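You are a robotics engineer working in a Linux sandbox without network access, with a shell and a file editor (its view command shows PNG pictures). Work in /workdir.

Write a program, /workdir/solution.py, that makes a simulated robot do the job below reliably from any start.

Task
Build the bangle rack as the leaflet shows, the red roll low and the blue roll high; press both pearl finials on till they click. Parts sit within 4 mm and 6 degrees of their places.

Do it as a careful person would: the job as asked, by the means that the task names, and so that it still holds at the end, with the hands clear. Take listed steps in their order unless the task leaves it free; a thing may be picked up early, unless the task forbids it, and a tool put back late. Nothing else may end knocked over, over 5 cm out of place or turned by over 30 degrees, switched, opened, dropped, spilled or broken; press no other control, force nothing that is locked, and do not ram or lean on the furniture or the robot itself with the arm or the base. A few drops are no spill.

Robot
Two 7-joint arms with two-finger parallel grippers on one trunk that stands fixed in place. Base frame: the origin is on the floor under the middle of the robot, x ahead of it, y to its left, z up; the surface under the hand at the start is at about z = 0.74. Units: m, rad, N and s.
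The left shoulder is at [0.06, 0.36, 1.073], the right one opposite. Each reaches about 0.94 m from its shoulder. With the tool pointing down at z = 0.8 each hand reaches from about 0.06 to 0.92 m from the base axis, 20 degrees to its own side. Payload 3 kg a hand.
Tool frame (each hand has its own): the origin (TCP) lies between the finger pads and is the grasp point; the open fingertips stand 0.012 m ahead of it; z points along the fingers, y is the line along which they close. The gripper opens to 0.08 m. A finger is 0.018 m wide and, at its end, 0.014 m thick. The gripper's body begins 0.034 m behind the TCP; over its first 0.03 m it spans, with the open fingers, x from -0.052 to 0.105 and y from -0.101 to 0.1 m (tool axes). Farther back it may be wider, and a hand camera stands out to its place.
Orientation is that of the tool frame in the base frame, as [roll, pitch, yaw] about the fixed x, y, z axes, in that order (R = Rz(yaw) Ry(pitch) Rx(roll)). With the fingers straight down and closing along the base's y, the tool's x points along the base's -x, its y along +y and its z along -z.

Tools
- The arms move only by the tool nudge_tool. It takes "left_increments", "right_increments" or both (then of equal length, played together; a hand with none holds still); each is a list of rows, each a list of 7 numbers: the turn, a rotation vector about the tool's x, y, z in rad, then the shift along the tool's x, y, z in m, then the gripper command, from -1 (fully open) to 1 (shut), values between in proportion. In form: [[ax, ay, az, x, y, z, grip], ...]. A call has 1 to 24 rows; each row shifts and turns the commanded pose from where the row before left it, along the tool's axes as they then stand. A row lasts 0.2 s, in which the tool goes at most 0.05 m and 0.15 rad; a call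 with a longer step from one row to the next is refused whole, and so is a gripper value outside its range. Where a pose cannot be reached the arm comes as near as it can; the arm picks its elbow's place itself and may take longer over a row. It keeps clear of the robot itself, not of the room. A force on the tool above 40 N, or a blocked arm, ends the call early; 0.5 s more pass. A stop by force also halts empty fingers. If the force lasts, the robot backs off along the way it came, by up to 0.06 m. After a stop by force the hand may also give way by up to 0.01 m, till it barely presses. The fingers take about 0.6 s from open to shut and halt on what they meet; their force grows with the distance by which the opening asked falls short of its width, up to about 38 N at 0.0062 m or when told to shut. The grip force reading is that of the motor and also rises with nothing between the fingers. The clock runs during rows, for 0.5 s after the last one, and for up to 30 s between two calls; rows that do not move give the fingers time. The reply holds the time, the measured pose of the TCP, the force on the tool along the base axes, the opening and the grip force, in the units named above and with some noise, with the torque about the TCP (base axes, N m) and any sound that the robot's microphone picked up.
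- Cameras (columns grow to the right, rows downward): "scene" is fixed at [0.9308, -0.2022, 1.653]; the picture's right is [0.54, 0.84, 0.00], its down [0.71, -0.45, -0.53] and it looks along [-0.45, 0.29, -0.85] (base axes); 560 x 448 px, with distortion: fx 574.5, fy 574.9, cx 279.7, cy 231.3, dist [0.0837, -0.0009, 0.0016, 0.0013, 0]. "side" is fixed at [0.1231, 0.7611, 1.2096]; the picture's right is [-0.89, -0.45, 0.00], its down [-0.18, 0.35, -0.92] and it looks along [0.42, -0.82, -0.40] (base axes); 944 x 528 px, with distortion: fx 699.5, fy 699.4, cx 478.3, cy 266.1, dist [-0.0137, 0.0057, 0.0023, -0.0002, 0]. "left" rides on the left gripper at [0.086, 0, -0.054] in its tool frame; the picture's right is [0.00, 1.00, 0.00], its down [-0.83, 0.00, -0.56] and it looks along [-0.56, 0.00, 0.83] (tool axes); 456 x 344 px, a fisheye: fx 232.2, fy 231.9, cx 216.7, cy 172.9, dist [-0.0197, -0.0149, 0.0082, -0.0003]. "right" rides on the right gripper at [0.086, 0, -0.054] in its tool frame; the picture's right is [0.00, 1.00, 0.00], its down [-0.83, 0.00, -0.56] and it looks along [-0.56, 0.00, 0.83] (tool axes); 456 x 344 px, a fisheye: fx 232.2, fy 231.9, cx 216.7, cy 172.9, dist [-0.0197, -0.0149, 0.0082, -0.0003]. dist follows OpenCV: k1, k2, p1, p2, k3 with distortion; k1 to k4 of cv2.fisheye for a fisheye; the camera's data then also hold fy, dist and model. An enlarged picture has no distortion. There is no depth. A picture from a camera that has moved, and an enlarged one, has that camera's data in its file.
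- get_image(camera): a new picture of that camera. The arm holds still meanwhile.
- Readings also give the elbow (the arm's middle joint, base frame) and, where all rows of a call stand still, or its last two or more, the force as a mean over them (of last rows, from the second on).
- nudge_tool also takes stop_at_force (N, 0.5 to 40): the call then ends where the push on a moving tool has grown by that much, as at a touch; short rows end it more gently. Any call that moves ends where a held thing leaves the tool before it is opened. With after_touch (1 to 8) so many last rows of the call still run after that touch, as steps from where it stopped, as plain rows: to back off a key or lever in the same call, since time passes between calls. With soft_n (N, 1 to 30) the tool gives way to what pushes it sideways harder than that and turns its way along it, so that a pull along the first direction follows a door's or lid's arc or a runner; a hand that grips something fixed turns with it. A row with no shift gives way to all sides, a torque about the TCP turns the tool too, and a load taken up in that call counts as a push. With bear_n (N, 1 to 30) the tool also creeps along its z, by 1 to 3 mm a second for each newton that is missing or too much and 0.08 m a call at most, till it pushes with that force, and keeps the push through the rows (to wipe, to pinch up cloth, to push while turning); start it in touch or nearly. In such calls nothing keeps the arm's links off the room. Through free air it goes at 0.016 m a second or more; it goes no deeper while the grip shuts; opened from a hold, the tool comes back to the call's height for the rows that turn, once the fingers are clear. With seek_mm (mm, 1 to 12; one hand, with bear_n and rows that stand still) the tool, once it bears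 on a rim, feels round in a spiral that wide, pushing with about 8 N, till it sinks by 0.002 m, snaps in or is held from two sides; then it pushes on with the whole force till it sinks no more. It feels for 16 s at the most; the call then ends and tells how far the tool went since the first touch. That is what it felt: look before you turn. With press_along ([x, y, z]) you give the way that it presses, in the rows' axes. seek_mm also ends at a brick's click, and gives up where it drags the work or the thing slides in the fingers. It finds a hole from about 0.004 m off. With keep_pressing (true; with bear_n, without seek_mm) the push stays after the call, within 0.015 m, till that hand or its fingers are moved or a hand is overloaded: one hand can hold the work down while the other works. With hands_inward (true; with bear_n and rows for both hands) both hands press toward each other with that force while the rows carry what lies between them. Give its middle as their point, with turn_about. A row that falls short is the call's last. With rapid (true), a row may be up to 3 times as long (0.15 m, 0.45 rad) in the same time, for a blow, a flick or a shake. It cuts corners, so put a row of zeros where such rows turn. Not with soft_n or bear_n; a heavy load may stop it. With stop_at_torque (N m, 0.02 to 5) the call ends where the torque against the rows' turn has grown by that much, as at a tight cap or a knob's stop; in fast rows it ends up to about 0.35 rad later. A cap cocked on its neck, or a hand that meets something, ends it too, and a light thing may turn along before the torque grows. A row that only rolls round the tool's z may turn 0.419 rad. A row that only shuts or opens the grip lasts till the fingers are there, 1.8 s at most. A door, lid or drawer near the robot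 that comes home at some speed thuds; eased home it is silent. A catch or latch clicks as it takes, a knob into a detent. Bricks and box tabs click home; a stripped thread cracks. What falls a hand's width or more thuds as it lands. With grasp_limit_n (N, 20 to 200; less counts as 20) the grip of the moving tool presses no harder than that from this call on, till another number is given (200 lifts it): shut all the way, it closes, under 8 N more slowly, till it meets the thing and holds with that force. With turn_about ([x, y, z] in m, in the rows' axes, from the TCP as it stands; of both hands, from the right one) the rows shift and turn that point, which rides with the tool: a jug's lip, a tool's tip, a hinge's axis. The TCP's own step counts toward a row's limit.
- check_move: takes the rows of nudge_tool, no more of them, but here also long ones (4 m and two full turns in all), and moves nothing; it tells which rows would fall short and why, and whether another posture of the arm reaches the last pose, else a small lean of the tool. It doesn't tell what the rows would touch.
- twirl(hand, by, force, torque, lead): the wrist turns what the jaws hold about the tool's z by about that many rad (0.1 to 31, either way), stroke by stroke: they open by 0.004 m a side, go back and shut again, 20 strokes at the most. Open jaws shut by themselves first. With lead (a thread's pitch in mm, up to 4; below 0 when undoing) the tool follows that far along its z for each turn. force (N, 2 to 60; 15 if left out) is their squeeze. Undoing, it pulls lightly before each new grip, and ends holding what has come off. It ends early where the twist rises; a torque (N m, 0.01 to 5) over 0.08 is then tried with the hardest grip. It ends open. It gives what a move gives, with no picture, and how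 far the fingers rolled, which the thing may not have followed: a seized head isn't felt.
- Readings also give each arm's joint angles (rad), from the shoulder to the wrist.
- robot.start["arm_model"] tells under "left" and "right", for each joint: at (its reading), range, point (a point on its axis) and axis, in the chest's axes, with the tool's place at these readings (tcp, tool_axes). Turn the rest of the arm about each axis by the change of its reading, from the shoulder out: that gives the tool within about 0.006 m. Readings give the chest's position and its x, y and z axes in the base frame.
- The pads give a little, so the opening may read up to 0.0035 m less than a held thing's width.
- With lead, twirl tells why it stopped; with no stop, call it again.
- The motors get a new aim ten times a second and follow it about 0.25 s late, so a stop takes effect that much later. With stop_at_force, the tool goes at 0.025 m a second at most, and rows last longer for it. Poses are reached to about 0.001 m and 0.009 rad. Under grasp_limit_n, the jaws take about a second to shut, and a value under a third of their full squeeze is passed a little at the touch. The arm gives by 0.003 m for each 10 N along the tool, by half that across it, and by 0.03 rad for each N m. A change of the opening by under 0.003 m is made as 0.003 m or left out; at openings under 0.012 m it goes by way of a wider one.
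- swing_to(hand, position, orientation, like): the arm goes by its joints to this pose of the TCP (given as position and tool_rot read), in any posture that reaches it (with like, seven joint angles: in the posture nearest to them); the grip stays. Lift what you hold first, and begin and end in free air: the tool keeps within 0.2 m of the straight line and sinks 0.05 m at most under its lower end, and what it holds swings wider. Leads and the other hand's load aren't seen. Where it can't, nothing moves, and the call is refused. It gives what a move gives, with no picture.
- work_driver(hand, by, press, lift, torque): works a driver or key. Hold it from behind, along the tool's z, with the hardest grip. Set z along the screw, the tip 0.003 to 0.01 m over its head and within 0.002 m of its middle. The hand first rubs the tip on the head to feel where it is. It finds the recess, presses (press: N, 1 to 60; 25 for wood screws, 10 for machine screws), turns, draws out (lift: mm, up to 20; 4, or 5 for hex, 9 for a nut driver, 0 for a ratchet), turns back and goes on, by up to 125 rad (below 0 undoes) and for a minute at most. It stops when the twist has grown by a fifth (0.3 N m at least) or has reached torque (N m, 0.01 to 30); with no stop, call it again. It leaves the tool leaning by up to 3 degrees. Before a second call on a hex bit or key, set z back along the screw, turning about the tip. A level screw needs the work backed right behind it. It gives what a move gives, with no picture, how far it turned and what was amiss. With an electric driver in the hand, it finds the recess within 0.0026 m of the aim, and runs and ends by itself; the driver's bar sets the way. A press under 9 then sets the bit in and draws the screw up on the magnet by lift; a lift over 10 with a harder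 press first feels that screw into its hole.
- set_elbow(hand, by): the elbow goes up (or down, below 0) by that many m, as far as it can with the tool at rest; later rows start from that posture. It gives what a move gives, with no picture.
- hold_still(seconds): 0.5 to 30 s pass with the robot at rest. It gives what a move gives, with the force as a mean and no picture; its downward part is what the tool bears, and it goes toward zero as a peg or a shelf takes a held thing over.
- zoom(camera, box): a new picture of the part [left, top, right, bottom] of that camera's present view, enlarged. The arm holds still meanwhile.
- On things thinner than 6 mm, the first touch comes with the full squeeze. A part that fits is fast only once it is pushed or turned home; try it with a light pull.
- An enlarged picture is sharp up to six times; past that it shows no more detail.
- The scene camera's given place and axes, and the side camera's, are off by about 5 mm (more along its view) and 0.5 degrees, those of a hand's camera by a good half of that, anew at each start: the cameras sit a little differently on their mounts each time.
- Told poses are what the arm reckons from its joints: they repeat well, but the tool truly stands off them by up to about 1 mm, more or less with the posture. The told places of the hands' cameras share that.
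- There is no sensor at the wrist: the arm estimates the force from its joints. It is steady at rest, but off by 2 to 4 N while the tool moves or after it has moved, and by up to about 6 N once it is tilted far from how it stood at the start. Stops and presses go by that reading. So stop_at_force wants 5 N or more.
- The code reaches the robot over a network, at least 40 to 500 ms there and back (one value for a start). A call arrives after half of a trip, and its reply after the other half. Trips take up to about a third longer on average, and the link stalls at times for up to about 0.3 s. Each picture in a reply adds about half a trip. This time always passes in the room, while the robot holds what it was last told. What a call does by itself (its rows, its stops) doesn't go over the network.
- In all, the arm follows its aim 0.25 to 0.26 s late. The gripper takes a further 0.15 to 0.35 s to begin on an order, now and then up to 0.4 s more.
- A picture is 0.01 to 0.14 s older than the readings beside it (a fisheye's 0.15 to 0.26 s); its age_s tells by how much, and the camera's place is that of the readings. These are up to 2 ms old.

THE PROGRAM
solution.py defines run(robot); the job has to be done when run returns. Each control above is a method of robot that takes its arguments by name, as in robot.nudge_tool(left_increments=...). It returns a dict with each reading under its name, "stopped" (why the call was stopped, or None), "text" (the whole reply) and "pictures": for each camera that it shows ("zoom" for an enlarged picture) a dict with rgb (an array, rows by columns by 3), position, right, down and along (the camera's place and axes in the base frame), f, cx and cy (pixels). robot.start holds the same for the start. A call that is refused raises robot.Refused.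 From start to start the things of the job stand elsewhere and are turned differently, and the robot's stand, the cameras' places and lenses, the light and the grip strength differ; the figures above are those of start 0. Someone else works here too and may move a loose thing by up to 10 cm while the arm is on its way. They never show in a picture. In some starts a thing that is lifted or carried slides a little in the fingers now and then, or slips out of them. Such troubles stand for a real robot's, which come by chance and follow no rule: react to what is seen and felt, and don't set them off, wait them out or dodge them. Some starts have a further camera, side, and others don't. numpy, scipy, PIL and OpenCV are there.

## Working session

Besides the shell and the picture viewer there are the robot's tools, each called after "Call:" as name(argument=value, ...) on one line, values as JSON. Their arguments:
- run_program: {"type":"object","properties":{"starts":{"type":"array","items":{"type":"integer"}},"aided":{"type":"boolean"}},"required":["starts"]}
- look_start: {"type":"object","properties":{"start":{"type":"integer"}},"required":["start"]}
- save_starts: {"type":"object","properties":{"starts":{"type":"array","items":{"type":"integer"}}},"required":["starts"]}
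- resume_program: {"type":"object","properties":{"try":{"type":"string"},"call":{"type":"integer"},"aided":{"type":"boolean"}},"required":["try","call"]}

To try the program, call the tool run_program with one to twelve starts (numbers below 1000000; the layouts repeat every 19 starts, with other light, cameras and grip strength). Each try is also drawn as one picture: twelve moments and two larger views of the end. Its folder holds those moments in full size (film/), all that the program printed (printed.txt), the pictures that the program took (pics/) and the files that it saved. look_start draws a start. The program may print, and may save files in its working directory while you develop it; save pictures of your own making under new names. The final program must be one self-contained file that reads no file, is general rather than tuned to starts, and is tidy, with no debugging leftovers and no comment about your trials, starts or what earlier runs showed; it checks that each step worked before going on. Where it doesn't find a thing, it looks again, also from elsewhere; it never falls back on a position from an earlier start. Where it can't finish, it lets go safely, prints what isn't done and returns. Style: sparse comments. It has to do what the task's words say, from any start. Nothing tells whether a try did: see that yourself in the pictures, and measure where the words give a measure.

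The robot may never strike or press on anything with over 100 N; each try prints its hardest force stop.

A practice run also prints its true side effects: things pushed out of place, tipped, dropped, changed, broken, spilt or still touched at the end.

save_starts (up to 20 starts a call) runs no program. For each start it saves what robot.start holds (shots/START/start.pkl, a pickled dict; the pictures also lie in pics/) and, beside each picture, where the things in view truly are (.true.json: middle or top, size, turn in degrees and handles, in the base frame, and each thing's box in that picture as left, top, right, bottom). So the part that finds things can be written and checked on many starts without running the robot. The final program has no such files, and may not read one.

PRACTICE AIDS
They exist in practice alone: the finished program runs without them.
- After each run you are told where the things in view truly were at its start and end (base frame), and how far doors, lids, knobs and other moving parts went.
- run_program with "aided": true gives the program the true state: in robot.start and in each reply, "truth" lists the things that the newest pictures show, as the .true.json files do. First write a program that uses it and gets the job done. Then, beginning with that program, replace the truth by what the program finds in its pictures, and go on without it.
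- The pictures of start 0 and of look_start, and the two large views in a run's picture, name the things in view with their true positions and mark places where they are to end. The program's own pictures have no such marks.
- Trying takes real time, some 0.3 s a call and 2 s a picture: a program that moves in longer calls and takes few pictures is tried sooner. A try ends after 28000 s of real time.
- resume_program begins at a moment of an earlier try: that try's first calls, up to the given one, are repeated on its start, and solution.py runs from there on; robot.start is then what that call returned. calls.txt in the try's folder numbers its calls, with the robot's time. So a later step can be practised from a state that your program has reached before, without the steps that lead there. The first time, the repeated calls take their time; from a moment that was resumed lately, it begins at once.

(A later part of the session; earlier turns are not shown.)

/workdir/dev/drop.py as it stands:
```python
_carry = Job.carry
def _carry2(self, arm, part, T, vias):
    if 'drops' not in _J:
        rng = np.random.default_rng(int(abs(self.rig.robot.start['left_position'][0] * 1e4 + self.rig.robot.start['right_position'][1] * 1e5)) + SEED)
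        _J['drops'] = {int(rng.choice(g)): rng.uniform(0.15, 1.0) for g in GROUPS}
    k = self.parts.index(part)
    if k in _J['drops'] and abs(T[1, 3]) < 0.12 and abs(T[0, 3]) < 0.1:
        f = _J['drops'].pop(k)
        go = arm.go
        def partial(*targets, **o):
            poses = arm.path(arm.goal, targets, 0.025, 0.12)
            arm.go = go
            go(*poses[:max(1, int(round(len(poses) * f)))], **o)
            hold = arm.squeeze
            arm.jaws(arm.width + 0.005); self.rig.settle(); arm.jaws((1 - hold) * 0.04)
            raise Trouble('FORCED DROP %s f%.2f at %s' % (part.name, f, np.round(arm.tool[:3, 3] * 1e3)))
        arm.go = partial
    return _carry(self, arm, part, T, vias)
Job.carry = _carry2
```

```bash
cd /workdir/dev; wc -l s*.py dbg*.py drop.py; cat mk.sh; cat s1_geom.py
```

```text
   348 s1_geom.py
   212 s2_see.py
   259 s2b_find.py
   361 s3_arm.py
   313 s4_parts.py
   683 s5_job.py
    10 sheet.py
    12 sheet2.py
    13 slip.py
  2195 solution_017.py
    35 dbg.py
    85 dbg2.py
    19 drop.py
  4545 total
cd /workdir/dev; cat s1_geom.py s2_see.py s2b_find.py s3_arm.py s4_parts.py s5_job.py > final.py; cat final.py dbg.py dbg2.py $1 > ../solution.py; python3 -m py_compile ../solution.py
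"""Builds the bangle rack: ends into the plinth, tie rail, red roll, blue roll, two finials.

Places are kept in the board's frame: origin on the work board under the plinth's middle,
x away from the robot, y to its left, z up. Poses are 4 x 4 matrices.
"""
import copy
from itertools import islice, product

import cv2
import numpy as np
from scipy.ndimage import uniform_filter1d
from scipy.signal import fftconvolve
from scipy.spatial.transform import Rotation

MM = 1e-3
PI = np.pi
inv = np.linalg.inv
norm = np.linalg.norm

BOARD_HEIGHT = 0.752
TABLE = -12 * MM
PLINTH_TOP = 22 * MM
HOLDER_TOP = 17 * MM
WALL_Y = -0.65
SLOT_Y = 75 * MM
TAB = 18 * MM
SEAT = PLINTH_TOP - TAB
PEG = np.array([60, 0, 141]) * MM
END_TOP = 133 * MM
RAIL_FLOOR = 99 * MM
RAIL_NOTCH = 14 * MM
ROLL_NOTCH = {'red': (-42 * MM, 78 * MM), 'blue': (42 * MM, 118 * MM)}
ROLL_R, ROLL_HALF, AXLE_R, AXLE_HALF = 15 * MM, 68 * MM, 5 * MM, 91 * MM
RIBS_R = 14.6 * MM
PEARL_R, PEARL_FLAT = 9 * MM, 7 * MM
TIP = 12 * MM
HIGH = 0.25
APPROACH = 0.03
SAG = 0.02


class Trouble(Exception):
    pass


class OutOfReach(Trouble):
    pass


MISHAPS = Trouble, ArithmeticError, ValueError, cv2.error


# ---------------------------------------------------------------- geometry

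def pose(p=(0, 0, 0), r=(0, 0, 0)):
    T = np.eye(4)
    T[:3, :3] = Rotation.from_rotvec(np.array(r, float)).as_matrix()
    T[:3, 3] = p
    return T


def pose6(x):
    return pose(x[:3], x[3:6])


def frame(axes, p):
    u, _, v = np.linalg.svd(np.array(axes, float).T)
    T = np.eye(4)
    T[:3, :3], T[:3, 3] = u @ v, p
    return T


def placed(x, y, z=0.0, yaw=0.0):
    return pose((x, y, z), (0, 0, yaw))


def raised(T, dz):
    return pose((0, 0, dz)) @ T


def turn_of(T):
    return Rotation.from_matrix(T[:3, :3]).as_rotvec()


def apply(T, X):
    return np.asarray(X) @ T[:3, :3].T + T[:3, 3]


def unit(v):
    return v / np.maximum(norm(v, axis=-1, keepdims=True), 1e-12)


def wrap(a):
    return (a + PI) % (2 * PI) - PI


DOWN = pose(r=(0, PI, 0))


def hand_pose(p, yaw=0.0, lean=(0.0, 0.0)):
    """Fingers down, the camera looking along yaw; lean[1] < 0 points the fingers that way too."""
    return pose(p, (0, 0, yaw)) @ pose(r=(lean[0], lean[1], 0)) @ DOWN


def tilt_of(hand):
    return np.arccos(np.clip(-np.asarray(hand)[..., 2, 2], -1, 1))


class Boxes:
    """A set of oriented boxes."""

    def __init__(self, frames=(), halves=()):
        self.frames = np.array(frames, float).reshape(-1, 4, 4)
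        self.halves = np.array(halves, float).reshape(-1, 3)

    @staticmethod
    def of(*spans):
        """From (x0, x1, y0, y1, z0, z1) in mm."""
        s = np.array(spans, float).reshape(-1, 3, 2) * MM
        return Boxes([pose(c) for c in s.mean(2)], np.abs(s[..., 1] - s[..., 0]) / 2)

    def __add__(self, other):
        return Boxes(np.concatenate([self.frames, other.frames]), np.concatenate([self.halves, other.halves]))

    def at(self, T):
        return Boxes(T @ self.frames, self.halves)

    def local(self, X):
        return (X[None] - self.frames[:, None, :3, 3]) @ self.frames[:, :3, :3]

    def distance(self, X):
        if not len(self.halves):
            return np.full(len(X), 1.0)
        d = np.abs(self.local(X)) - self.halves[:, None]
        return (norm(np.maximum(d, 0), axis=2) + np.minimum(d.max(2), 0)).min(0)

    def hide(self, X, eye, shrink=0.6 * MM):
        if not len(self.halves):
            return np.zeros(len(X), bool)
        a = self.local(X)
        d = self.local(eye[None]) - a
        d[np.abs(d) < 1e-9] = 1e-9
        h = self.halves[:, None] - shrink
        t0, t1 = (-h - a) / d, (h - a) / d
        enter, leave = np.minimum(t0, t1).max(2), np.maximum(t0, t1).min(2)
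        return ((enter < leave) & (leave > 0) & (enter < 1)).any(0)

    def gaps(self, other, most):
        """For each of these boxes, how far it is at least from the other set (by separating axes)."""
        gaps = np.full(len(self.halves), most)
        t = other.local(self.frames[:, :3, 3])
        m, n = np.nonzero(norm(np.maximum(np.abs(t) - other.halves[:, None], 0), axis=2) < norm(self.halves, axis=1) + most)
        t, a, b = t[m, n], other.halves[m], self.halves[n]
        R = other.frames[m, :3, :3].transpose(0, 2, 1) @ self.frames[n, :3, :3]
        A = np.abs(R)
        gap = np.maximum((np.abs(t) - a - (A * b[:, None]).sum(2)).max(1),
                         (np.abs((R * t[..., None]).sum(1)) - b - (A * a[..., None]).sum(1)).max(1))
        for i, i1, i2 in ((0, 1, 2), (1, 2, 0), (2, 0, 1)):
            for j, j1, j2 in ((0, 1, 2), (1, 2, 0), (2, 0, 1)):
                apart = (np.abs(t[:, i2] * R[:, i1, j] - t[:, i1] * R[:, i2, j]) - a[:, i1] * A[:, i2, j]
                         - a[:, i2] * A[:, i1, j] - b[:, j1] * A[:, i, j2] - b[:, j2] * A[:, i, j1])
                length = np.sqrt(np.maximum(1 - R[:, i, j] ** 2, 1e-9))
                gap = np.where(length > 0.05, np.maximum(gap, apart / length), gap)
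        np.minimum.at(gaps, n, gap)
        return gaps

    def corners(self):
        signs = np.array(list(product((-1, 1), repeat=3)))
        return (signs * self.halves[:, None]) @ self.frames[:, :3, :3].transpose(0, 2, 1) + self.frames[:, None, :3, 3]

    def skin(self, count=300):
        """Points spread evenly over the surface, and their normals."""
        random = np.random.default_rng(0)
        areas = (self.halves.prod(1, keepdims=True) / self.halves).ravel()
        box, axis = np.divmod(random.choice(len(areas), 12 * count, p=areas / areas.sum()), 3)
        out = np.eye(3)[axis] * random.choice([-1, 1], (len(box), 1))
        local = np.where(out == 0, random.uniform(-1, 1, out.shape), out) * self.halves[box]
        points, normals = [np.einsum('nij,nj->ni', self.frames[box, :3, :3], v) for v in (local, out)]
        points += self.frames[box, :3, 3]
        keep = np.flatnonzero(self.distance(points + 0.2 * MM * normals) > 0.1 * MM)[:count]
        return points[keep], normals[keep]

    def lowest(self, poses):
        up = np.einsum('...i,bij->...bj', poses[..., 2, :], self.frames)
        return (up[..., 3] - (np.abs(up[..., :3]) * self.halves).sum(-1)).min(-1)

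    def clearance(self, poses, other, most=0.02):
        """The gap to the other set with these boxes at each of the poses."""
        flat = np.reshape(poses, (-1, 1, 4, 4))
        out = [np.zeros(0)]
        for i in range(0, len(flat), 200):
            part = flat[i:i + 200]
            moved = Boxes(part @ self.frames, np.tile(self.halves, (len(part), 1)))
            out.append(moved.gaps(other, most).reshape(len(part), -1).min(1))
        return np.concatenate(out).reshape(np.shape(poses)[:-2])


class Shape:
    """A solid with points along its edges, for fitting to pictures."""
    roughness = 0.4 * MM

    def __init__(self, edges, boxes, step=3.0):
        self.boxes = boxes
        self.skin = boxes.skin()
        rows = []
        for a, b, n1, n2 in edges:
            a, b = np.array(a, float), np.array(b, float)
            length = norm(b - a)
            if length < 4:
                continue
            spare = min(0.35, 2.0 / length)
            for t in np.linspace(spare, 1 - spare, max(2, int(length / step))):
                rows.append([(a + t * (b - a)) * MM, (b - a) / length, n1, n2])
        self.points, self.tangents, self.n1, self.n2 = np.array(rows, float).transpose(1, 0, 2)

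    def outline(self, eye):
        return self.points, self.tangents

    def rim(self, count):
        """Points on the edges, their tangents and the sides that they show to."""
        i = np.linspace(0, len(self.points) - 1, count).astype(int)
        return self.points[i], self.tangents[i], unit(self.n1 + self.n2)[i]

    def visible(self, eye):
        v = unit(eye - self.points)
        f1, f2 = np.sum(v * self.n1, 1), np.sum(v * self.n2, 1)
        return (np.maximum(f1, f2) > 0.05) & ~self.boxes.hide(self.points, eye)


class Roll:
    """A thick cylinder on a thin axle, along x."""
    roughness = 0.9 * MM

    def __init__(self):
        half = ROLL_HALF / MM
        body = Boxes.of((-half, half, -15, 15, -6.2, 6.2))
        body = sum((body.at(pose(r=(k * PI / 4, 0, 0))) for k in range(4)), Boxes())
        self.boxes, self.skin = body + Boxes.of((-91, 91, -5, 5, -5, 5)), body.skin()
        stub = np.linspace(ROLL_HALF + 3 * MM, AXLE_HALF - 2 * MM, 8)
        lines = [(x, RIBS_R) for x in np.linspace(-1, 1, 26) * (ROLL_HALF - 3 * MM)]
        lines += [(x, AXLE_R) for x in np.concatenate([stub, -stub])]
        self.lines = np.array([(x, r, s) for x, r in lines for s in (1, -1)])
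        rims = (ROLL_HALF, RIBS_R, 32), (ROLL_HALF, AXLE_R, 20), (AXLE_HALF, AXLE_R, 20)
        self.rims = np.array([(s * x, r, a) for s in (1, -1) for x, r, n in rims for a in np.arange(n) * 2 * PI / n])
        self.points = self.outline(np.array([0, 0, 1.0]))[0][::3]

    def outline(self, eye):
        x, r, s = self.lines.T
        grazing = s * np.arccos(np.minimum(r / np.hypot(eye[1], eye[2]), 1))
        x, r, a = np.concatenate([np.stack([x, r, grazing], 1), self.rims]).T
        a = a + np.arctan2(eye[2], eye[1])
        tangents = np.stack([0 * a, -np.sin(a), np.cos(a)], 1)
        tangents[:len(s)] = 1, 0, 0
        return np.stack([x, r * np.cos(a), r * np.sin(a)], 1), tangents

    def rim(self, count):
        return np.zeros((3, 1, 3))

    def visible(self, eye):
        P = self.outline(eye)[0]
        v = eye - P
        side, cap = np.sum(v[:, 1:] * P[:, 1:], 1) > -1e-9, v[:, 0] * P[:, 0] > 0
        thick, root = norm(P[:, 1:], axis=1) > 2 * AXLE_R, np.isclose(np.abs(P[:, 0]), ROLL_HALF)
        seen = np.where(root, np.where(thick, side != cap, side & cap), side | cap)
        t = (np.sign(P[:, 0]) * ROLL_HALF - P[:, 0]) / (v[:, 0] + 1e-12)
        behind = ~thick & (t > 1e-6) & (norm((P + t[:, None] * v)[:, 1:], axis=1) < ROLL_R + MM)
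        return seen & ~behind & ~(thick & root & cap & (np.abs(np.cross(P, eye)[:, 0]) < 7 * MM * norm(eye[1:])))


class Pearl:
    """A ball; its flat and its hole face along -z."""
    roughness = 0.4 * MM

    def __init__(self):
        cube = Boxes.of((-9, 9, -3.8, 3.8, -7, 9))
        self.boxes = sum((cube.at(placed(0, 0, 0, k * PI / 4)) for k in range(4)), Boxes())
        self.points = np.concatenate([np.eye(3), -np.eye(3)]) * PEARL_R

    def outline(self, eye):
        d = norm(eye)
        u = unit(np.cross(eye, [0.61, 0.79, 0.03]))
        v = np.cross(eye / d, u)
        a = (np.arange(48) * PI / 24)[:, None]
        ring = np.cos(a) * u + np.sin(a) * v
        return eye * (PEARL_R / d) ** 2 + ring * PEARL_R * np.sqrt(1 - (PEARL_R / d) ** 2), np.cross(eye / d, ring)

    def visible(self, eye):
        return self.outline(eye)[0][:, 2] > -PEARL_FLAT


def plate_edges(corners, half):
    """Edges of a plate in the x-z plane; corners run anticlockwise."""
    c = np.array(corners, float)
    d = unit(np.roll(c, -1, 0) - c)
    out = np.stack([d[:, 1], 0 * d[:, 0], -d[:, 0]], 1)
    edges = []
    for i, (a, b) in enumerate(zip(c, np.roll(c, -1, 0))):
        edges += [((a[0], s * half, a[1]), (b[0], s * half, b[1]), out[i], (0, s, 0)) for s in (1, -1)]
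        if d[i - 1, 0] * d[i, 1] - d[i - 1, 1] * d[i, 0] > 0.9:
            edges.append(((a[0], -half, a[1]), (a[0], half, a[1]), out[i - 1], out[i]))
    return edges


def rim_edges(cx, cy, hx, hy, z):
    c = [(cx - hx, cy - hy, z), (cx + hx, cy - hy, z), (cx + hx, cy + hy, z), (cx - hx, cy + hy, z)]
    return [(c[i - 1], c[i], (0, 0, 1), (0, 0, 1)) for i in range(4)]


def notch(x, half, top, floor, bevel=2):
    return [(x + half + bevel, top), (x + half, top - np.sign(top - floor) * bevel), (x + half, floor),
            (x - half, floor), (x - half, top - np.sign(top - floor) * bevel), (x - half - bevel, top)]


PLINTH = Shape(rim_edges(0, 0, 70, 100, 22) + rim_edges(0, 75, 25.5, 4.5, 22) + rim_edges(0, -75, 25.5, 4.5, 22),
               Boxes.of((-70, 70, -100, 100, 0, 22)))
BOARD = Shape(rim_edges(0, 0, 140, 280, 0), Boxes.of((-140, 140, -280, 280, -12, 0)), step=8)
END = Shape(plate_edges([(-23, 0), (23, 0), (25, 2), (25, 18), (70, 18), (70, 133)]
                        + notch(42, 5.6, 133, 118) + [(20, 133), (20, 113)]
                        + notch(0, 2.5, 113, 99) + [(-20, 113), (-20, 93)]
                        + notch(-42, 5.6, 93, 78) + [(-56, 93), (-60, 89), (-60, 18), (-25, 18), (-25, 2)], 4),
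            Boxes.of((-25, 25, -4, 4, 0, 20), (-60, 70, -4, 4, 18, 78), (-60, -47.6, -4, 4, 76, 93),
                     (-36.4, 70, -4, 4, 76, 93), (-20, 70, -4, 4, 91, 99), (-20, -2.5, -4, 4, 97, 113),
                     (2.5, 70, -4, 4, 97, 113), (20, 70, -4, 4, 111, 118), (20, 36.4, -4, 4, 116, 133),
                     (47.6, 70, -4, 4, 116, 133), (57.5, 62.5, -2.5, 2.5, 131, 141)))
RAIL = Shape(plate_edges([(-95, 0)] + notch(-75, 4.5, 0, 14)[::-1] + notch(75, 4.5, 0, 14)[::-1]
                         + [(95, 0), (95, 28), (-95, 28)], 2),
             Boxes.of((-95, 95, -2, 2, 14, 28), (-70.5, 70.5, -2, 2, 0, 16), (-95, -79.5, -2, 2, 0, 16),
                      (79.5, 95, -2, 2, 0, 16)))
ROLL, PEARL = Roll(), Pearl()
FIXTURES = Boxes.of(*[span for s in (1, -1) for span in (
    (10, 70, s * 154.5, s * 166.5, 0, 18), (10, 70, s * 133.5, s * 145.5, 0, 18),
    (-120.5, -112.5, s * 28, s * 52, 0, 12), (-107.5, -99.5, s * 28, s * 52, 0, 12),
    *[(x - 5, x + 5, s * (y - 3), s * (y + 3), 0, 7) for x in (-30, 70) for y in (222, 248)],
    *[(x - 3.5, x + 3.5, s * (y - 3.5), s * (y + 3.5), 0, 13) for x, y in ((-74, 85), (74, 85), (-55, 104), (55, 104))],
    (-97, -93, s * 148, s * 152, 0, 5))])
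LEAFLET = Boxes.of((-4, 30, -220, 220, -5, 335)).at(pose(r=(0, 0.62, 0))) + Boxes.of((0, 200, -215, 215, 0, 4))
ROOM = Boxes.of((-600, 600, -900, 900, -60, TABLE / MM), (-600, 600, -900, WALL_Y / MM, -60, 900))


def gripper(width, camera=True):
    """The hand as boxes in the tool frame."""
    w = width / MM / 2
    fingers = [span for s in (1, -1) for span in
               ((-9, 9, s * w, s * (w + 14), -8, 12), (-10, 10, s * (w + 3), s * (w + 20), -16, -7),
                (-10.5, 10.5, s * (w + 6), s * (w + 27), -36, -15))]
    mount = [(66, 106, -20, 20, -85, -34), (20, 80, -10, 10, -112, -62)] if camera else []
    return Boxes.of(*fingers, (-32, 32, -101, 101, -105, -34), (-53, -20, -24, 24, -90, -34),
                    (-55, 55, -55, 55, -290, -105), *mount)
```

```bash
cd /workdir/dev; cat s5_job.py
```

```text
# ---------------------------------------------------------------- planning

def way_out(hands):
    """Poses on the hand's way to and from these: back along the fingers, and straight up."""
    steps = [(0, 0.012), (0, APPROACH), (0.003, 0), (0.04, APPROACH), (0.1, APPROACH)]
    return [raised(hands, up) @ pose((0, 0, -back)) for up, back in steps + [(up, 0) for up in np.arange(0.02, HIGH, 0.04)]]


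def room_costs(hands, openings, obstacles):
    """A cost for how tight it is for the open hand to get to each pose and away; inf where it can't."""
    costs = np.full(len(hands), np.inf)
    for opening in set(openings):
        body, i = gripper(opening), np.flatnonzero(openings == opening)
        i = i[body.clearance(hands[i], obstacles, 2 * MM) > -0.6 * MM]
        gap = body.clearance(way_out(hands[i]), obstacles, 5 * MM).min(0)
        costs[i] = np.where(gap > 0.3 * MM, 3 * np.clip(1 - gap / (4 * MM), 0, 1) ** 1.5, np.inf)
    return costs


def tight_grasps(middle, obstacles, opening=0.024):
    """Grasps on a finial in a narrow place: for each yaw, the one with the most room that a random search finds."""
    random, span = np.random.default_rng(1), np.array([PI / 24, 0.2, 0.75, 5 * MM, 2.5 * MM])
    grasps = []
    for yaw in YAWS:
        best = np.zeros(5)
        for spread in (1, 0.5, 0.25, 0.1):
            tries = np.clip(best + spread * span * random.uniform(-1, 1, (50, 5)), -span, span)
            tries[0] = best
            hands = np.array([hand_pose(middle, yaw + t[0], t[1:3]) @ pose((t[3], 0, t[4] - 7.5 * MM)) for t in tries])
            ways = [hands, hands @ pose((0, 0, -0.012)), raised(hands, 0.02), raised(hands, 0.1)]
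            gaps = gripper(opening).clearance(ways, obstacles, 3 * MM).min(0)
            costs = 0.5 + np.abs(tries) @ [0, 3, 1, 150, 0] - 100 * tries[:, 4]
            k = np.argmin(costs - 1500 * gaps)
            best = tries[k]
        grasps.append((costs[k], hands[k], opening))
    return grasps


def way_round(a, b):
    """Places to pass with a finial, so that it would not fall into the rack."""
    front = [np.array([-0.125, y]) for y in (0.14 * np.sign(a[1]), 0.14 * np.sign(b[1]))]
    beside = [np.array([b[0], 0.15 * np.sign(b[1])])] if b[2] > 0.1 else []
    for vias in (beside, front[1:] + beside, front + beside):
        corners = np.array([a[:2], *vias, beside[0] if beside else b[:2]])
        line = np.concatenate([np.linspace(p, q, 20) for p, q in zip(corners, corners[1:])])
        if not (np.abs(line) < (0.075, 0.105)).all(1).any():
            return vias
    return beside


class Plan:
    def __init__(self, cost, arm, hand, opening, goal):
        self.cost, self.arm, self.hand, self.opening, self.goal = cost, arm, hand, opening, goal


def strain(arm, hand):
    """A cost for how awkward a pose is for the arm; inf where it is out of reach or too near the other arm."""
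    q = arm.posture(hand)
    above = None if q is None else arm.posture(raised(hand, max(0.06, HIGH - hand[2, 3])))
    if above is None:
        return np.inf
    other = next(other for other in arm.rig.arms if other is not arm)
    spine = np.concatenate([arm.chain.spine(q), arm.chain.spine(above)])
    apart = norm(spine[:, None] - other.spine_at_rest, axis=2).min()
    if apart < 0.245 or apply(inv(arm.eye.board), spine)[:, 1].min() < WALL_Y + 0.08:
        return np.inf
    return (0.6 * max(0, arm.twist(hand) - 1.7) + 2 * max(0, 1.0 - q[3]) + max(0, 0.4 - q[5])
            + 6 * max(0, 0.33 - apart) + 2 * max(0, -hand[1, 3] * arm.side))


def open_grasps(part, grasps, obstacles):
    """Those of the (cost, hand's pose, opening) grasps that have room."""
    if not grasps:
        return []
    costs, hands, openings = [np.array(column) for column in zip(*grasps)]
    costs, widths = costs + room_costs(hands, openings, obstacles), part.width_in(hands)
    for width in set(widths):
        i = np.flatnonzero((widths == width) & np.isfinite(costs))
        costs[i] += np.where(gripper(width).clearance(hands[i], obstacles, 2 * MM) > -0.6 * MM, 0, np.inf)
    for failed in part.failed_grasps:
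        costs += 1.5 * (np.abs(hands - failed)[:, :3].max(1) < [0.3, 0.3, 0.3, 0.008]).all(1)
    return [grasp for grasp in zip(costs, hands, openings) if np.isfinite(grasp[0])]


def best_plan(arms, part, grasps, goals, obstacles):
    """The best way to move the part with one of the grasps to one of the (cost, pose) goals, or None."""
    if not (grasps and goals):
        return None
    costs, hands, openings = [np.array(column) for column in zip(*grasps)]
    extras, goals = [np.array(column) for column in zip(*goals)]
    moves = goals @ inv(part.pose)
    puts = moves[None] @ hands[:, None]
    turns = np.arccos(np.clip((np.trace(moves, axis1=1, axis2=2) - 2) / 2, -1, 1))
    totals = costs[:, None] + extras + 0.5 * tilt_of(puts) + 0.15 * turns + norm(goals[:, :3, 3] - part.middle, axis=1)
    releases = part.width_in(hands) + part.play
    i, j = np.nonzero((tilt_of(puts) < part.most_tilt) & (gripper(releases.min()).lowest(puts) > TABLE - 0.6 * MM))
    order = np.argsort(totals[i, j])[:6000]
    best, bound, strains = None, np.inf, {}

    def known_strain(arm, T):
        key = arm.name, tuple(np.round(T[:3] * [8, 8, 8, 100]).ravel())
        if key not in strains:
            strains[key] = strain(arm, T)
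        return strains[key]

    for first in range(0, len(order), 150):
        a, b = i[order[first:first + 150]], j[order[first:first + 150]]
        if totals[a[0], b[0]] >= bound:
            break
        for total, g, k in zip(totals[a, b] + room_costs(puts[a, b], releases[a], obstacles), a, b):
            for arm in arms:
                if total < bound and total + known_strain(arm, hands[g]) < bound:
                    cost = total + known_strain(arm, hands[g]) + known_strain(arm, puts[g, k])
                    if cost < bound:
                        best, bound = Plan(cost, arm, hands[g], openings[g], goals[k]), cost - 0.05
    return best


# ---------------------------------------------------------------- the job

class Job:
    def __init__(self, robot):
        self.rig = Rig(robot)
        self.arms = self.rig.arms
        self.ends = [End('left end', 1), End('right end', -1)]
        self.rail = Rail('tie rail')
        self.rolls = [BangleRoll('red'), BangleRoll('blue')]
        self.finials = [Finial(), Finial()]
        self.parts = self.ends + [self.rail] + self.rolls + self.finials
        self.leaflet = LEAFLET.at(placed(0.17, 0, TABLE))
        self.held, self.grip = None, None
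        self.overviews, self.false_spots = [], []

    def others(self, *without):
        return sum((part.boxes for part in self.parts if part not in without), Boxes())

    def obstacles(self, *without):
        return self.others(*without) + self.leaflet + FIXTURES + PLINTH.boxes + BOARD.boxes + ROOM

    # moving

    def use(self, arm):
        for other in self.arms:
            if other is not arm:
                other.park()
        return arm

    def free_way(self, arm, start, targets, body, obstacles, margin):
        poses = arm.path(start, targets, 0.012, 0.1)
        return body.clearance(poses, obstacles, margin * 1.01).min() >= margin

    def travel(self, arm, T):
        """The empty hand goes to a pose that is open from above."""
        self.use(arm)
        way = arm.coordinates(T) - arm.coordinates(arm.goal)
        short = norm(way[:2]) < 0.22 and abs(way[3]) < 1.2 and arm.easy_way([T])
        if short and self.free_way(arm, arm.goal, [T], gripper(arm.width), self.obstacles(), 0.012):
            arm.go(T)
        else:
            arm.swing_over(T)

    def carry(self, arm, part, T, vias):
        """The held part goes to a pose, no higher than it needs to with room for a slide in the fingers."""
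        load = part.shape.boxes.at(inv(arm.tool) @ part.pose)
        body, obstacles = gripper(arm.width) + load, self.obstacles(part)
        at, poses = arm.goal, []
        for xy, lowest in [(xy, at[2, 3]) for xy in vias] + [(T[:2, 3], max(at[2, 3], T[2, 3]))]:
            to = pose((*(xy - T[:2, 3]), 0)) @ T
            lowest = max(lowest, at[2, 3])
            for z in np.arange(lowest, lowest + 0.3, 0.01):
                a, b = raised(at, z - at[2, 3]), raised(to, z - to[2, 3])
                if all(self.free_way(arm, raised(a, -sag), [raised(b, -sag)], boxes, obstacles, 4 * MM)
                       for boxes, sag in ((load, SAG), (body, 0))) and \
                        body.clearance([raised(b, up) for up in (0.03, 0.06, 0.1, 0.14)], obstacles).min() > 4 * MM:
                    break
            poses += [a, b]
            at = b
        if arm.easy_way(poses + [T]):
            arm.go(*poses, T, step=0.025, turn=0.12)
        else:
            arm.swing_over(T, HIGH + 0.5 * norm(load.corners(), axis=2).max())

    # looking

    def find_board(self):
        for arm in self.arms:
            arm.eye.board = placed(0, 0, BOARD_HEIGHT)
            arm.park()
        scene = self.rig.scene
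        scene.board = placed(0, 0, BOARD_HEIGHT)
        view = self.rig.picture(scene)
        score, T = match_board(view, np.arange(0.3, 0.8, 0.004), np.arange(-0.3, 0.3, 0.004), np.radians(np.arange(-40, 41, 4)))
        if score < 0.5:
            raise Trouble('the work board is not in sight')
        for eye in [scene] + [arm.eye for arm in self.arms]:
            eye.board = eye.board @ T

    def go_to_look(self, arm, T):
        try:
            if self.use(arm).width < 0.075:
                arm.rise()
                arm.jaws(0.08)
            self.travel(arm, T)
        except OutOfReach:
            return False
        return True

    def overview(self, p, points=None):
        """A picture from high over a place, by the arm on that side; a wide one unless points are given."""
        ways = (1.45, -0.3), (1.3, -0.3), (1.3, -1.0), (1.15, -0.5), (1.0, -0.5), (1.45, -2.0)
        for arm, (elevation, yaw) in product(sorted(self.arms, key=lambda arm: -arm.side * p[1]), ways):
            T = arm.viewpoint(np.array([p[0], p[1], 0]), yaw * arm.side, elevation, 0.33)
            T = raised(T, max(0, HIGH - T[2, 3]))
            if gripper(0.08).clearance(T, self.obstacles()) > 0.015 and strain(arm, T) < 1 and self.go_to_look(arm, T):
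                return arm.look(points)
        return None

    def calibrate(self, arm):
        self.use(arm).calibrate()
        views = [self.overview((x, y * arm.side)) for x, y in ((0.04, 0.07), (-0.03, 0.3))]
        self.overviews += [view for view in views if view]

    def survey(self):
        views = self.overviews
        for end in self.ends:
            end.pose = end.homes[0]
        for part in self.parts[:3]:
            self.spot(part, views)
        score, T = find_leaflet(views, self.others())
        if score > 0.08:
            self.leaflet = LEAFLET.at(T)
        for part in self.parts:
            if part.pose is None and not self.spot(part, views):
                self.search(part)

    def make_out(self, part, views, guesses, least):
        clutter = self.others(part) + FIXTURES
        alike = self.leaflet + clutter if isinstance(part, End) else self.leaflet
        return part.make_out(views, guesses, self.obstacles(part), clutter, alike, least)

    def spot(self, part, views):
        """A first pose for a part from wide pictures."""
        part.pose = None
        if not isinstance(part, Finial):
            return self.make_out(part, views, part.goals[:1] + part.homes, 0.35 if part in self.rolls else 0.5)
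        for p in likely_spots(views, self.obstacles(part))[:4]:
            if all(norm(p - q) > 0.008 for q in self.false_spots):
                part.pose = pose(p)
                if self.study(part):
                    return True
                self.false_spots.append(p)
        part.pose = None
        return False

    def search(self, part):
        """Looks for a part from round its last place, then from over all the table."""
        part.lose()
        self.false_spots, views = [], []
        near = [part.last[:2] + step for step in ((0, 0), (0.05, -0.11), (0.05, 0.11))]
        far = [(x, y) for x, side in ((0.1, 0.0), (-0.12, 0.12), (0.1, 0.22), (-0.05, 0.38), (0.15, 0.42))
               for y in {side, -side}]
        for view in filter(None, map(self.overview, near + sorted(far, key=lambda p: norm(p - near[0])))):
            views.append(view)
            if isinstance(part, Finial):
                found = self.spot(part, [view])
            else:
                found = len(views) > 1 and self.spot(part, views[-3:]) and self.study(part, [view])
            if found:
                return
            part.pose = None
        raise Trouble('the %s is not to be found' % part.name)

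    def viewpoints(self, part, rays):
        """(arm, pose, ray) for clear looks at the part from a new side, the best first."""
        obstacles, blockers, body = self.obstacles(), self.obstacles(part), gripper(0.08)
        points, middle, options = part.points[::max(1, len(part.points) // 40)], part.middle, []
        elevations = part.view_elevations[min(len(rays), len(part.view_elevations) - 1)]
        for arm, yaw, (rank, elevation) in product(self.arms, YAWS, enumerate(elevations)):
            T = arm.viewpoint(middle, yaw, elevation, part.view_distance)
            eye = arm.camera_at(T)[:3, 3]
            ray = unit(middle - eye)
            apart = min([norm(ray - other) for other in rays], default=2)
            hidden = blockers.hide(points + (eye - points) * 0.015, eye).mean()
            if apart > 0.3 and hidden < 0.4:
                cost = (3 * hidden + 0.5 * rank + part.view_cost(ray) + 2 * max(0, 0.85 - apart) + 0.5 * arm.parked
                        + 0.1 * arm.twist(T) + 0.5 * norm(T[:3, 3] - arm.goal[:3, 3]) + 4 * max(0, -arm.side * T[1, 3]))
                options += [(cost + 0.3 * abs(aside), arm, yaw, elevation, aside, ray) for aside in (0, 0.6, -0.6)]
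        for _, arm, yaw, elevation, aside, ray in sorted(options, key=lambda o: o[0]):
            T = arm.viewpoint(middle, yaw, elevation, part.view_distance, aside)
            column = [raised(T, up) for up in np.arange(0, max(0.01, HIGH - T[2, 3]), 0.04)]
            if body.clearance(column, obstacles).min() > 0.015 and max(strain(arm, T), strain(arm, column[-1])) < 0.7:
                yield arm, T, ray

    def close_look(self, part, rays):
        for arm, T, ray in islice(self.viewpoints(part, rays), 0, 24, 8):
            if self.go_to_look(arm, T):
                rays.append(ray)
                return arm.look(part.middle + (part.points - part.middle) * 1.1, 44)
        return None

    def study(self, part, earlier=()):
        """Close looks from several sides, till two agree; tells whether the part is there."""
        if isinstance(part, Finial):
            return self.study_finial(part)
        views, rays = list(earlier), []
        while len(rays) < 4:
            view, before = self.close_look(part, rays), part.pose
< truncated lines 310-359 >
...1, 60)
        if part.follow(view, self.obstacles(part), 4 * MM) and part.off([before]) < 5 * MM:
            return
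        part.pose = before
        if norm(part.missed_at - middle) > 4 * MM:
            part.missed_at = middle
            raise Trouble('the %s is not seen where it lay' % part.name)

    def take(self, part, plan):
        arm, grip, back = plan.arm, inv(part.pose) @ plan.hand, pose((0, 0, -APPROACH))
        part.failed_grasps.append(plan.hand)
        self.travel(arm, raised(plan.hand @ back, 0.015))
        arm.jaws(plan.opening)
        self.confirm(arm, part)
        hand = part.pose @ grip
        arm.go(hand @ back)
        if arm.touch(hand, 7) and norm(arm.tool[:3, 3] - hand[:3, 3]) > 2.5 * MM:
            arm.go(hand @ back)
            raise Trouble('the fingers met something on the way to the %s' % part.name)
        if not (-4.5 * MM < arm.jaws(part.pinch) - part.width_in(hand) < 1.5 * MM and part.held_by(arm)):
            arm.jaws(plan.opening)
            arm.go(hand @ back)
            raise Trouble('the fingers did not close on the %s' % part.name)
        part.failed_grasps.pop()
        self.held, self.grip = (arm, part), inv(arm.tool) @ part.pose
        self.grip[1, 3] -= (inv(arm.tool) @ hand)[1, 3]
        arm.go(raised(arm.goal, 0.03), step=0.015)
        self.check_hold()

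    def check_hold(self):
        """Looks at the held part and brings its pose up to date."""
        arm, part = self.held
        part.pose = arm.tool @ self.grip
        if part.held_by(arm):
            near = part.points[norm(part.points - arm.camera_at(arm.tool)[:3, 3], axis=1) < 0.125]
            view = arm.look(near if len(near) else part.points, 90)
            part.pose = arm.tool @ self.grip
            if part.in_hand(view, arm.tool, self.obstacles(part)):
                self.grip = inv(arm.tool) @ part.pose
        if not part.held_by(arm):
            raise Trouble('the %s slipped out of the fingers' % part.name)

    def bring(self, choices, height):
        """Carries the held part over the best (cost, pose) goal of the first choice that it can, and gives that pose."""
        arm, part = self.held
        part.pose = arm.tool @ self.grip
        for goals in choices:
            plan = best_plan([arm], part, [(0.0, arm.tool, 0.0)], goals, self.obstacles(part))
            if plan:
                vias = way_round(part.middle, plan.goal[:3, 3]) if isinstance(part, Finial) else []
                self.carry(arm, part, raised(plan.goal @ inv(self.grip), height), vias)
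                return plan.goal
        raise Trouble('the %s cannot be put down as it is held' % part.name)

    def let_go(self):
        arm, part = self.held
        part.pose = arm.tool @ self.grip
        self.held = None
        arm.jaws(part.width_in(arm.tool) + part.play)
        arm.go(arm.goal @ pose((0, 0, -APPROACH)), step=0.015)

    def set_down(self):
        """At a resting place, or just over one if the fingers stand out too far, or else on the table as it is held."""
        arm, part = self.held
        places = self.resting_places(part)
        lowest = min(gripper(0.08).lowest(arm.tool), part.shape.boxes.lowest(part.pose))
        as_held = pose((*-part.middle[:2], MM - lowest)) @ part.pose
        choices = [[(cost, raised(T, up)) for cost, T in places] for up in (0, 3 * MM, 6 * MM)]
        choices.append(self.free(part, [(0, placed(x, y, TABLE, yaw) @ as_held) for x, y in TABLE_SPOTS for yaw in YAWS]))
        goal = self.bring(choices, {Finial: 0.01, End: TAB + SAG}.get(type(part), 0.005 + SAG))
        part.rests.append(goal)
        if isinstance(part, End) and goal[2, 2] > 0.999:
            self.lower_in(goal)
        else:
            self.check_hold()
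            arm.touch(raised(goal @ inv(self.grip), -0.002), 5)
        self.let_go()

    def seen_goal(self, goal):
        """The goal as this hand's camera finds it from the parts that make it."""
        arm, part = self.held
        ends = [end for end in self.ends if end.done and not isinstance(part, End)]
        if isinstance(part, Finial):
            ends = [end for end in ends if end.side * goal[1, 3] > 0]
        things = [(END, end.goals[0]) for end in ends] or [(PLINTH, np.eye(4))]
        points = np.concatenate([apply(T, shape.points) for shape, T in things])
        near = points[norm(points - goal[:3, 3], axis=1) < (0.04 if isinstance(part, Finial) else 0.1)]
        view = arm.look(near, 90)
        sigma = [0.0015, 0.0015, 0.0006, 0.003, 0.003, 0.005]
        fit = fit_group([view], things, pose(goal[:3, 3]), sigma, 2 * MM, self.others(*ends))
        self.share = fit.share
        return fit.motion @ goal if fit.share > 0.5 else goal

    def put_in(self, headroom):
        part = self.held[1]
        self.lower_in(self.bring([[(0, T) for T in part.goals]], part.entry + headroom))

    def lower_in(self, goal):
        """Lowers the held part into a slot or onto a peg, by feel if it keeps landing on the rim."""
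        arm, part = self.held
        for by_feel in (False, False, True, True):
            self.check_hold()
            seen = self.seen_goal(goal)
            hand = seen @ inv(self.grip)
            arm.go(raised(hand, max(arm.goal[2, 3] - hand[2, 3], part.entry + 0.005)), raised(hand, part.entry + 0.005))
            self.rig.settle()
            arm.touch(raised(hand, -0.005), 8)
            if by_feel and isinstance(part, (End, Finial)) and arm.tool[2, 3] > hand[2, 3] + 4 * MM:
                arm.seek(10, 3 * MM)
            self.check_hold()
            if part.middle[2] - apply(seen, part.shape.points)[:, 2].mean() < part.sunk or self.clicked():
                return
            arm.go(raised(arm.tool, 0.012))
        raise Trouble('the %s does not go into its place' % part.name)

    def recover(self):
        """After a trouble: leaves nothing in the fingers and gets the hands up."""
        for arm in self.arms:
            if arm.astray():
                arm.lose_aim()
        if self.held:
            arm, part = self.held
            part.pose = arm.tool @ self.grip
            if part.held_by(arm):
                try:
                    arm.go(raised(arm.goal, 0.02))
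                    self.check_hold()
                    self.set_down()
                except Trouble:
                    if self.held and part.held_by(arm):
                        arm.touch(raised(arm.tool, TABLE - arm.tool[2, 3]), 6)
            if self.held:
                self.held = None
                arm.jaws(arm.width + 0.02)
                part.lose()
        for arm in self.arms:
            arm.rise()

    def free(self, part, places):
        """Those of the (cost, pose) places that no loose part is near; one that was tried before costs more."""
        built = [other for other in self.parts if other.done]
        poses = np.array([T for _, T in places])
        gaps = part.shape.boxes.clearance(poses, self.others(part, *built), 0.07)
        gaps[part.shape.boxes.clearance(poses, self.others(part) + self.leaflet) < -MM] = 0
        costs = np.array([cost for cost, _ in places]) + 20 * (0.07 - gaps)
        for rest in part.rests:
            costs += 2 * (norm(poses[:, :3, 3] - rest[:3, 3], axis=1) < 0.05) * (np.abs(poses[:, 2, 2] - rest[2, 2]) < 0.01)
        return [(cost, T) for cost, T, gap in zip(costs, poses, gaps) if gap > 0.015]

    def resting_places(self, part):
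        return self.free(part, part.resting_places(all(end.done for end in self.ends)))

    def plan(self, part, goals, obstacles):
        grasps = open_grasps(part, part.grasps(), obstacles)
        plan = best_plan(self.arms, part, grasps, goals, obstacles)
        if isinstance(part, Finial) and (plan is None or plan.cost > 2.5 and part.tilt < 0.3):
            grasps += open_grasps(part, tight_grasps(part.middle, obstacles), obstacles)
            plan = best_plan(self.arms, part, grasps, goals, obstacles)
        return plan

    def plan_aside(self, part, built=(), gone=()):
        """The plan to move the part to a free place, now or once some parts are built in or taken away."""
        obstacles = sum((other.shape.boxes.at(other.goals[0]) for other in built), self.obstacles(part, *built, *gone))
        return self.plan(part, self.resting_places(part), obstacles)

    def in_the_way(self, part):
        """What has to go for the part to be taken: a loose part, or the last ones of a rack that shuts it in."""
        loose = [other for other in self.parts if other is not part and other.pose is not None and not other.done]
        built = [other for other in self.parts[4::-1] if other is not part and other.done]
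        choices = [[other] for other in loose] + [built[:count + 1] for count in range(len(built))]
        return next((gone for gone in choices if self.plan_aside(part, gone=gone) and self.plan_aside(gone[0])), [])

    def set_aside(self, part, make_room=True):
        plan = self.plan_aside(part)
        if plan is None and make_room:
            for other in self.in_the_way(part):
                self.locate(other)
                self.set_aside(other, False)
                self.locate(other)
            self.locate(part)
            plan = self.plan_aside(part)
        if plan is None:
            raise Trouble('there is no room to take the %s' % part.name)
        part.done = False
        self.take(part, plan)
        self.set_down()

    def free_pegs(self):
        sides = [s for s in (1, -1) if not any(f.done and f.middle[1] * s > 0 for f in self.finials)]
        return [placed(PEG[0], s * SLOT_Y, SEAT + END_TOP + PEARL_FLAT, yaw) for s in sides for yaw in YAWS]

    def plan_build(self, part):
        return self.plan(part, [(0, T) for T in part.goals], self.obstacles(part))

    def clear_ahead(self):
        """Moves loose parts out of places where the growing rack would shut them in."""
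        for part in self.rolls + self.finials:
            steps = [other for other in self.parts[:min(self.parts.index(part), 5)] if not other.done]
            if part.done or not steps:
                continue
            if part.pose is None:
                self.locate(part)

            def cost_after(count):
                plan = self.plan_aside(part, steps[:count])
                return plan.cost if plan else np.inf

            now = cost_after(0)
            if now + 1 < cost_after(len(steps)) and all(now < cost_after(n) + 0.5 for n in range(1, len(steps))):
                self.locate(part)
                self.set_aside(part)
                self.locate(part)

    def build(self, part):
        for _ in range(5):
            if part is not self.next_part():
                return
            self.locate(part)
            if self.sits(part):
                return
            plan = self.plan_build(part)
            if plan is None:
                self.set_aside(part)
                continue
            self.take(part, plan)
            self.put_in(SAG)
            self.let_go()
        raise Trouble('the %s does not get into its place' % part.name)

    def sits(self, part):
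        part.done = part.off(part.goals) < part.slack
        return part.done

    def mount(self, part):
        """Turns a finial till it stands free on its flat, sets it on a peg and presses it till it clicks."""
        part.goals, forces = self.free_pegs(), [34, 25]
        for _ in range(9):
            if part is not self.next_part():
                return
            self.locate(part)
            self.rig.sounds.clear()
            stands = part.tilt < 0.3 and self.obstacles(part).distance(part.middle[None] + [0, 0, 0.004])[0] > 10 * MM
            plan = self.plan_build(part) if stands else None
            if plan:
                self.take(part, plan)
                self.put_in(0.014)
                if not self.clicked():
                    plan.arm.jaws(0)
                    plan.arm.push(raised(plan.arm.goal, -0.012), 24)
                self.let_go()
            elif part.tilt > 0.3 or part.off(part.goals) > part.slack:
                self.set_aside(part)
            elif forces:
                self.press_on(part, forces.pop())
            else:
                print('a finial is pressed on its peg, but no click was heard')
                break
            if self.clicked():
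                break
        else:
            raise Trouble('a finial does not get onto its peg')
        part.pose, part.done = min(part.goals, key=lambda T: part.off([T])), True
        self.rig.sounds.clear()

    def press_on(self, part, force):
        peg = min(part.goals, key=lambda T: part.off([T]))[:3, 3]
        tops = [hand_pose(peg + [0, 0, PEARL_R + TIP], yaw) for yaw in YAWS[::3]]
        arm, top = min(product(self.arms, tops), key=lambda option: strain(*option) + option[0].parked)
        self.travel(arm, raised(top, 0.02))
        arm.jaws(0)
        arm.push(raised(top, -0.014), force)
        arm.go(raised(top, 0.02))

    def clicked(self):
        return any(word in sound for sound in self.rig.sounds for word in ('snap', 'click'))

    def inspect(self):
        """Looks the rack over, more closely where in doubt, and marks the parts that have left their places."""
        view = self.overview((0.03, 0), np.concatenate([part.points for part in self.parts]) * [1.15, 1.15, 1])
        for part in self.parts[2:]:
            before = part.pose
            if not (view and part.follow(view, self.obstacles(part), 3 * MM) and self.sits(part)):
                part.pose = before
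                part.done = self.study(part) and self.sits(part)

    def attempt(self, step, tries):
        for count in range(1, tries + 1):
            try:
                if count > 1:
                    self.recover()
                return step()
            except MISHAPS as trouble:
                print('trouble:', trouble)
        raise Trouble('gave up after %d tries' % tries)

    def next_part(self):
        return next((part for part in self.parts if not part.done), None)

    def complete(self):
        for part in islice(iter(self.next_part, None), 20):
            if isinstance(part, Finial):
                self.attempt(lambda: self.mount(part), 6)
            else:
                self.attempt(self.clear_ahead, 4)
                self.attempt(lambda: self.build(part), 6)

    def run(self):
        self.attempt(self.find_board, 2)
        for arm in self.arms:
            self.attempt(lambda: self.calibrate(arm), 3)
        self.attempt(self.survey, 3)
        self.complete()
        self.attempt(self.inspect, 2)
        self.complete()


def run(robot):
    job = Job(robot)
    for step in [job.run, job.recover] + [arm.park for arm in job.arms]:
        try:
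            step()
        except MISHAPS as trouble:
            print('stopped:', trouble)
    missing = [part.name for part in job.parts if not part.done]
    print('not done: ' + ', '.join(missing) if missing else 'the rack is built')
```

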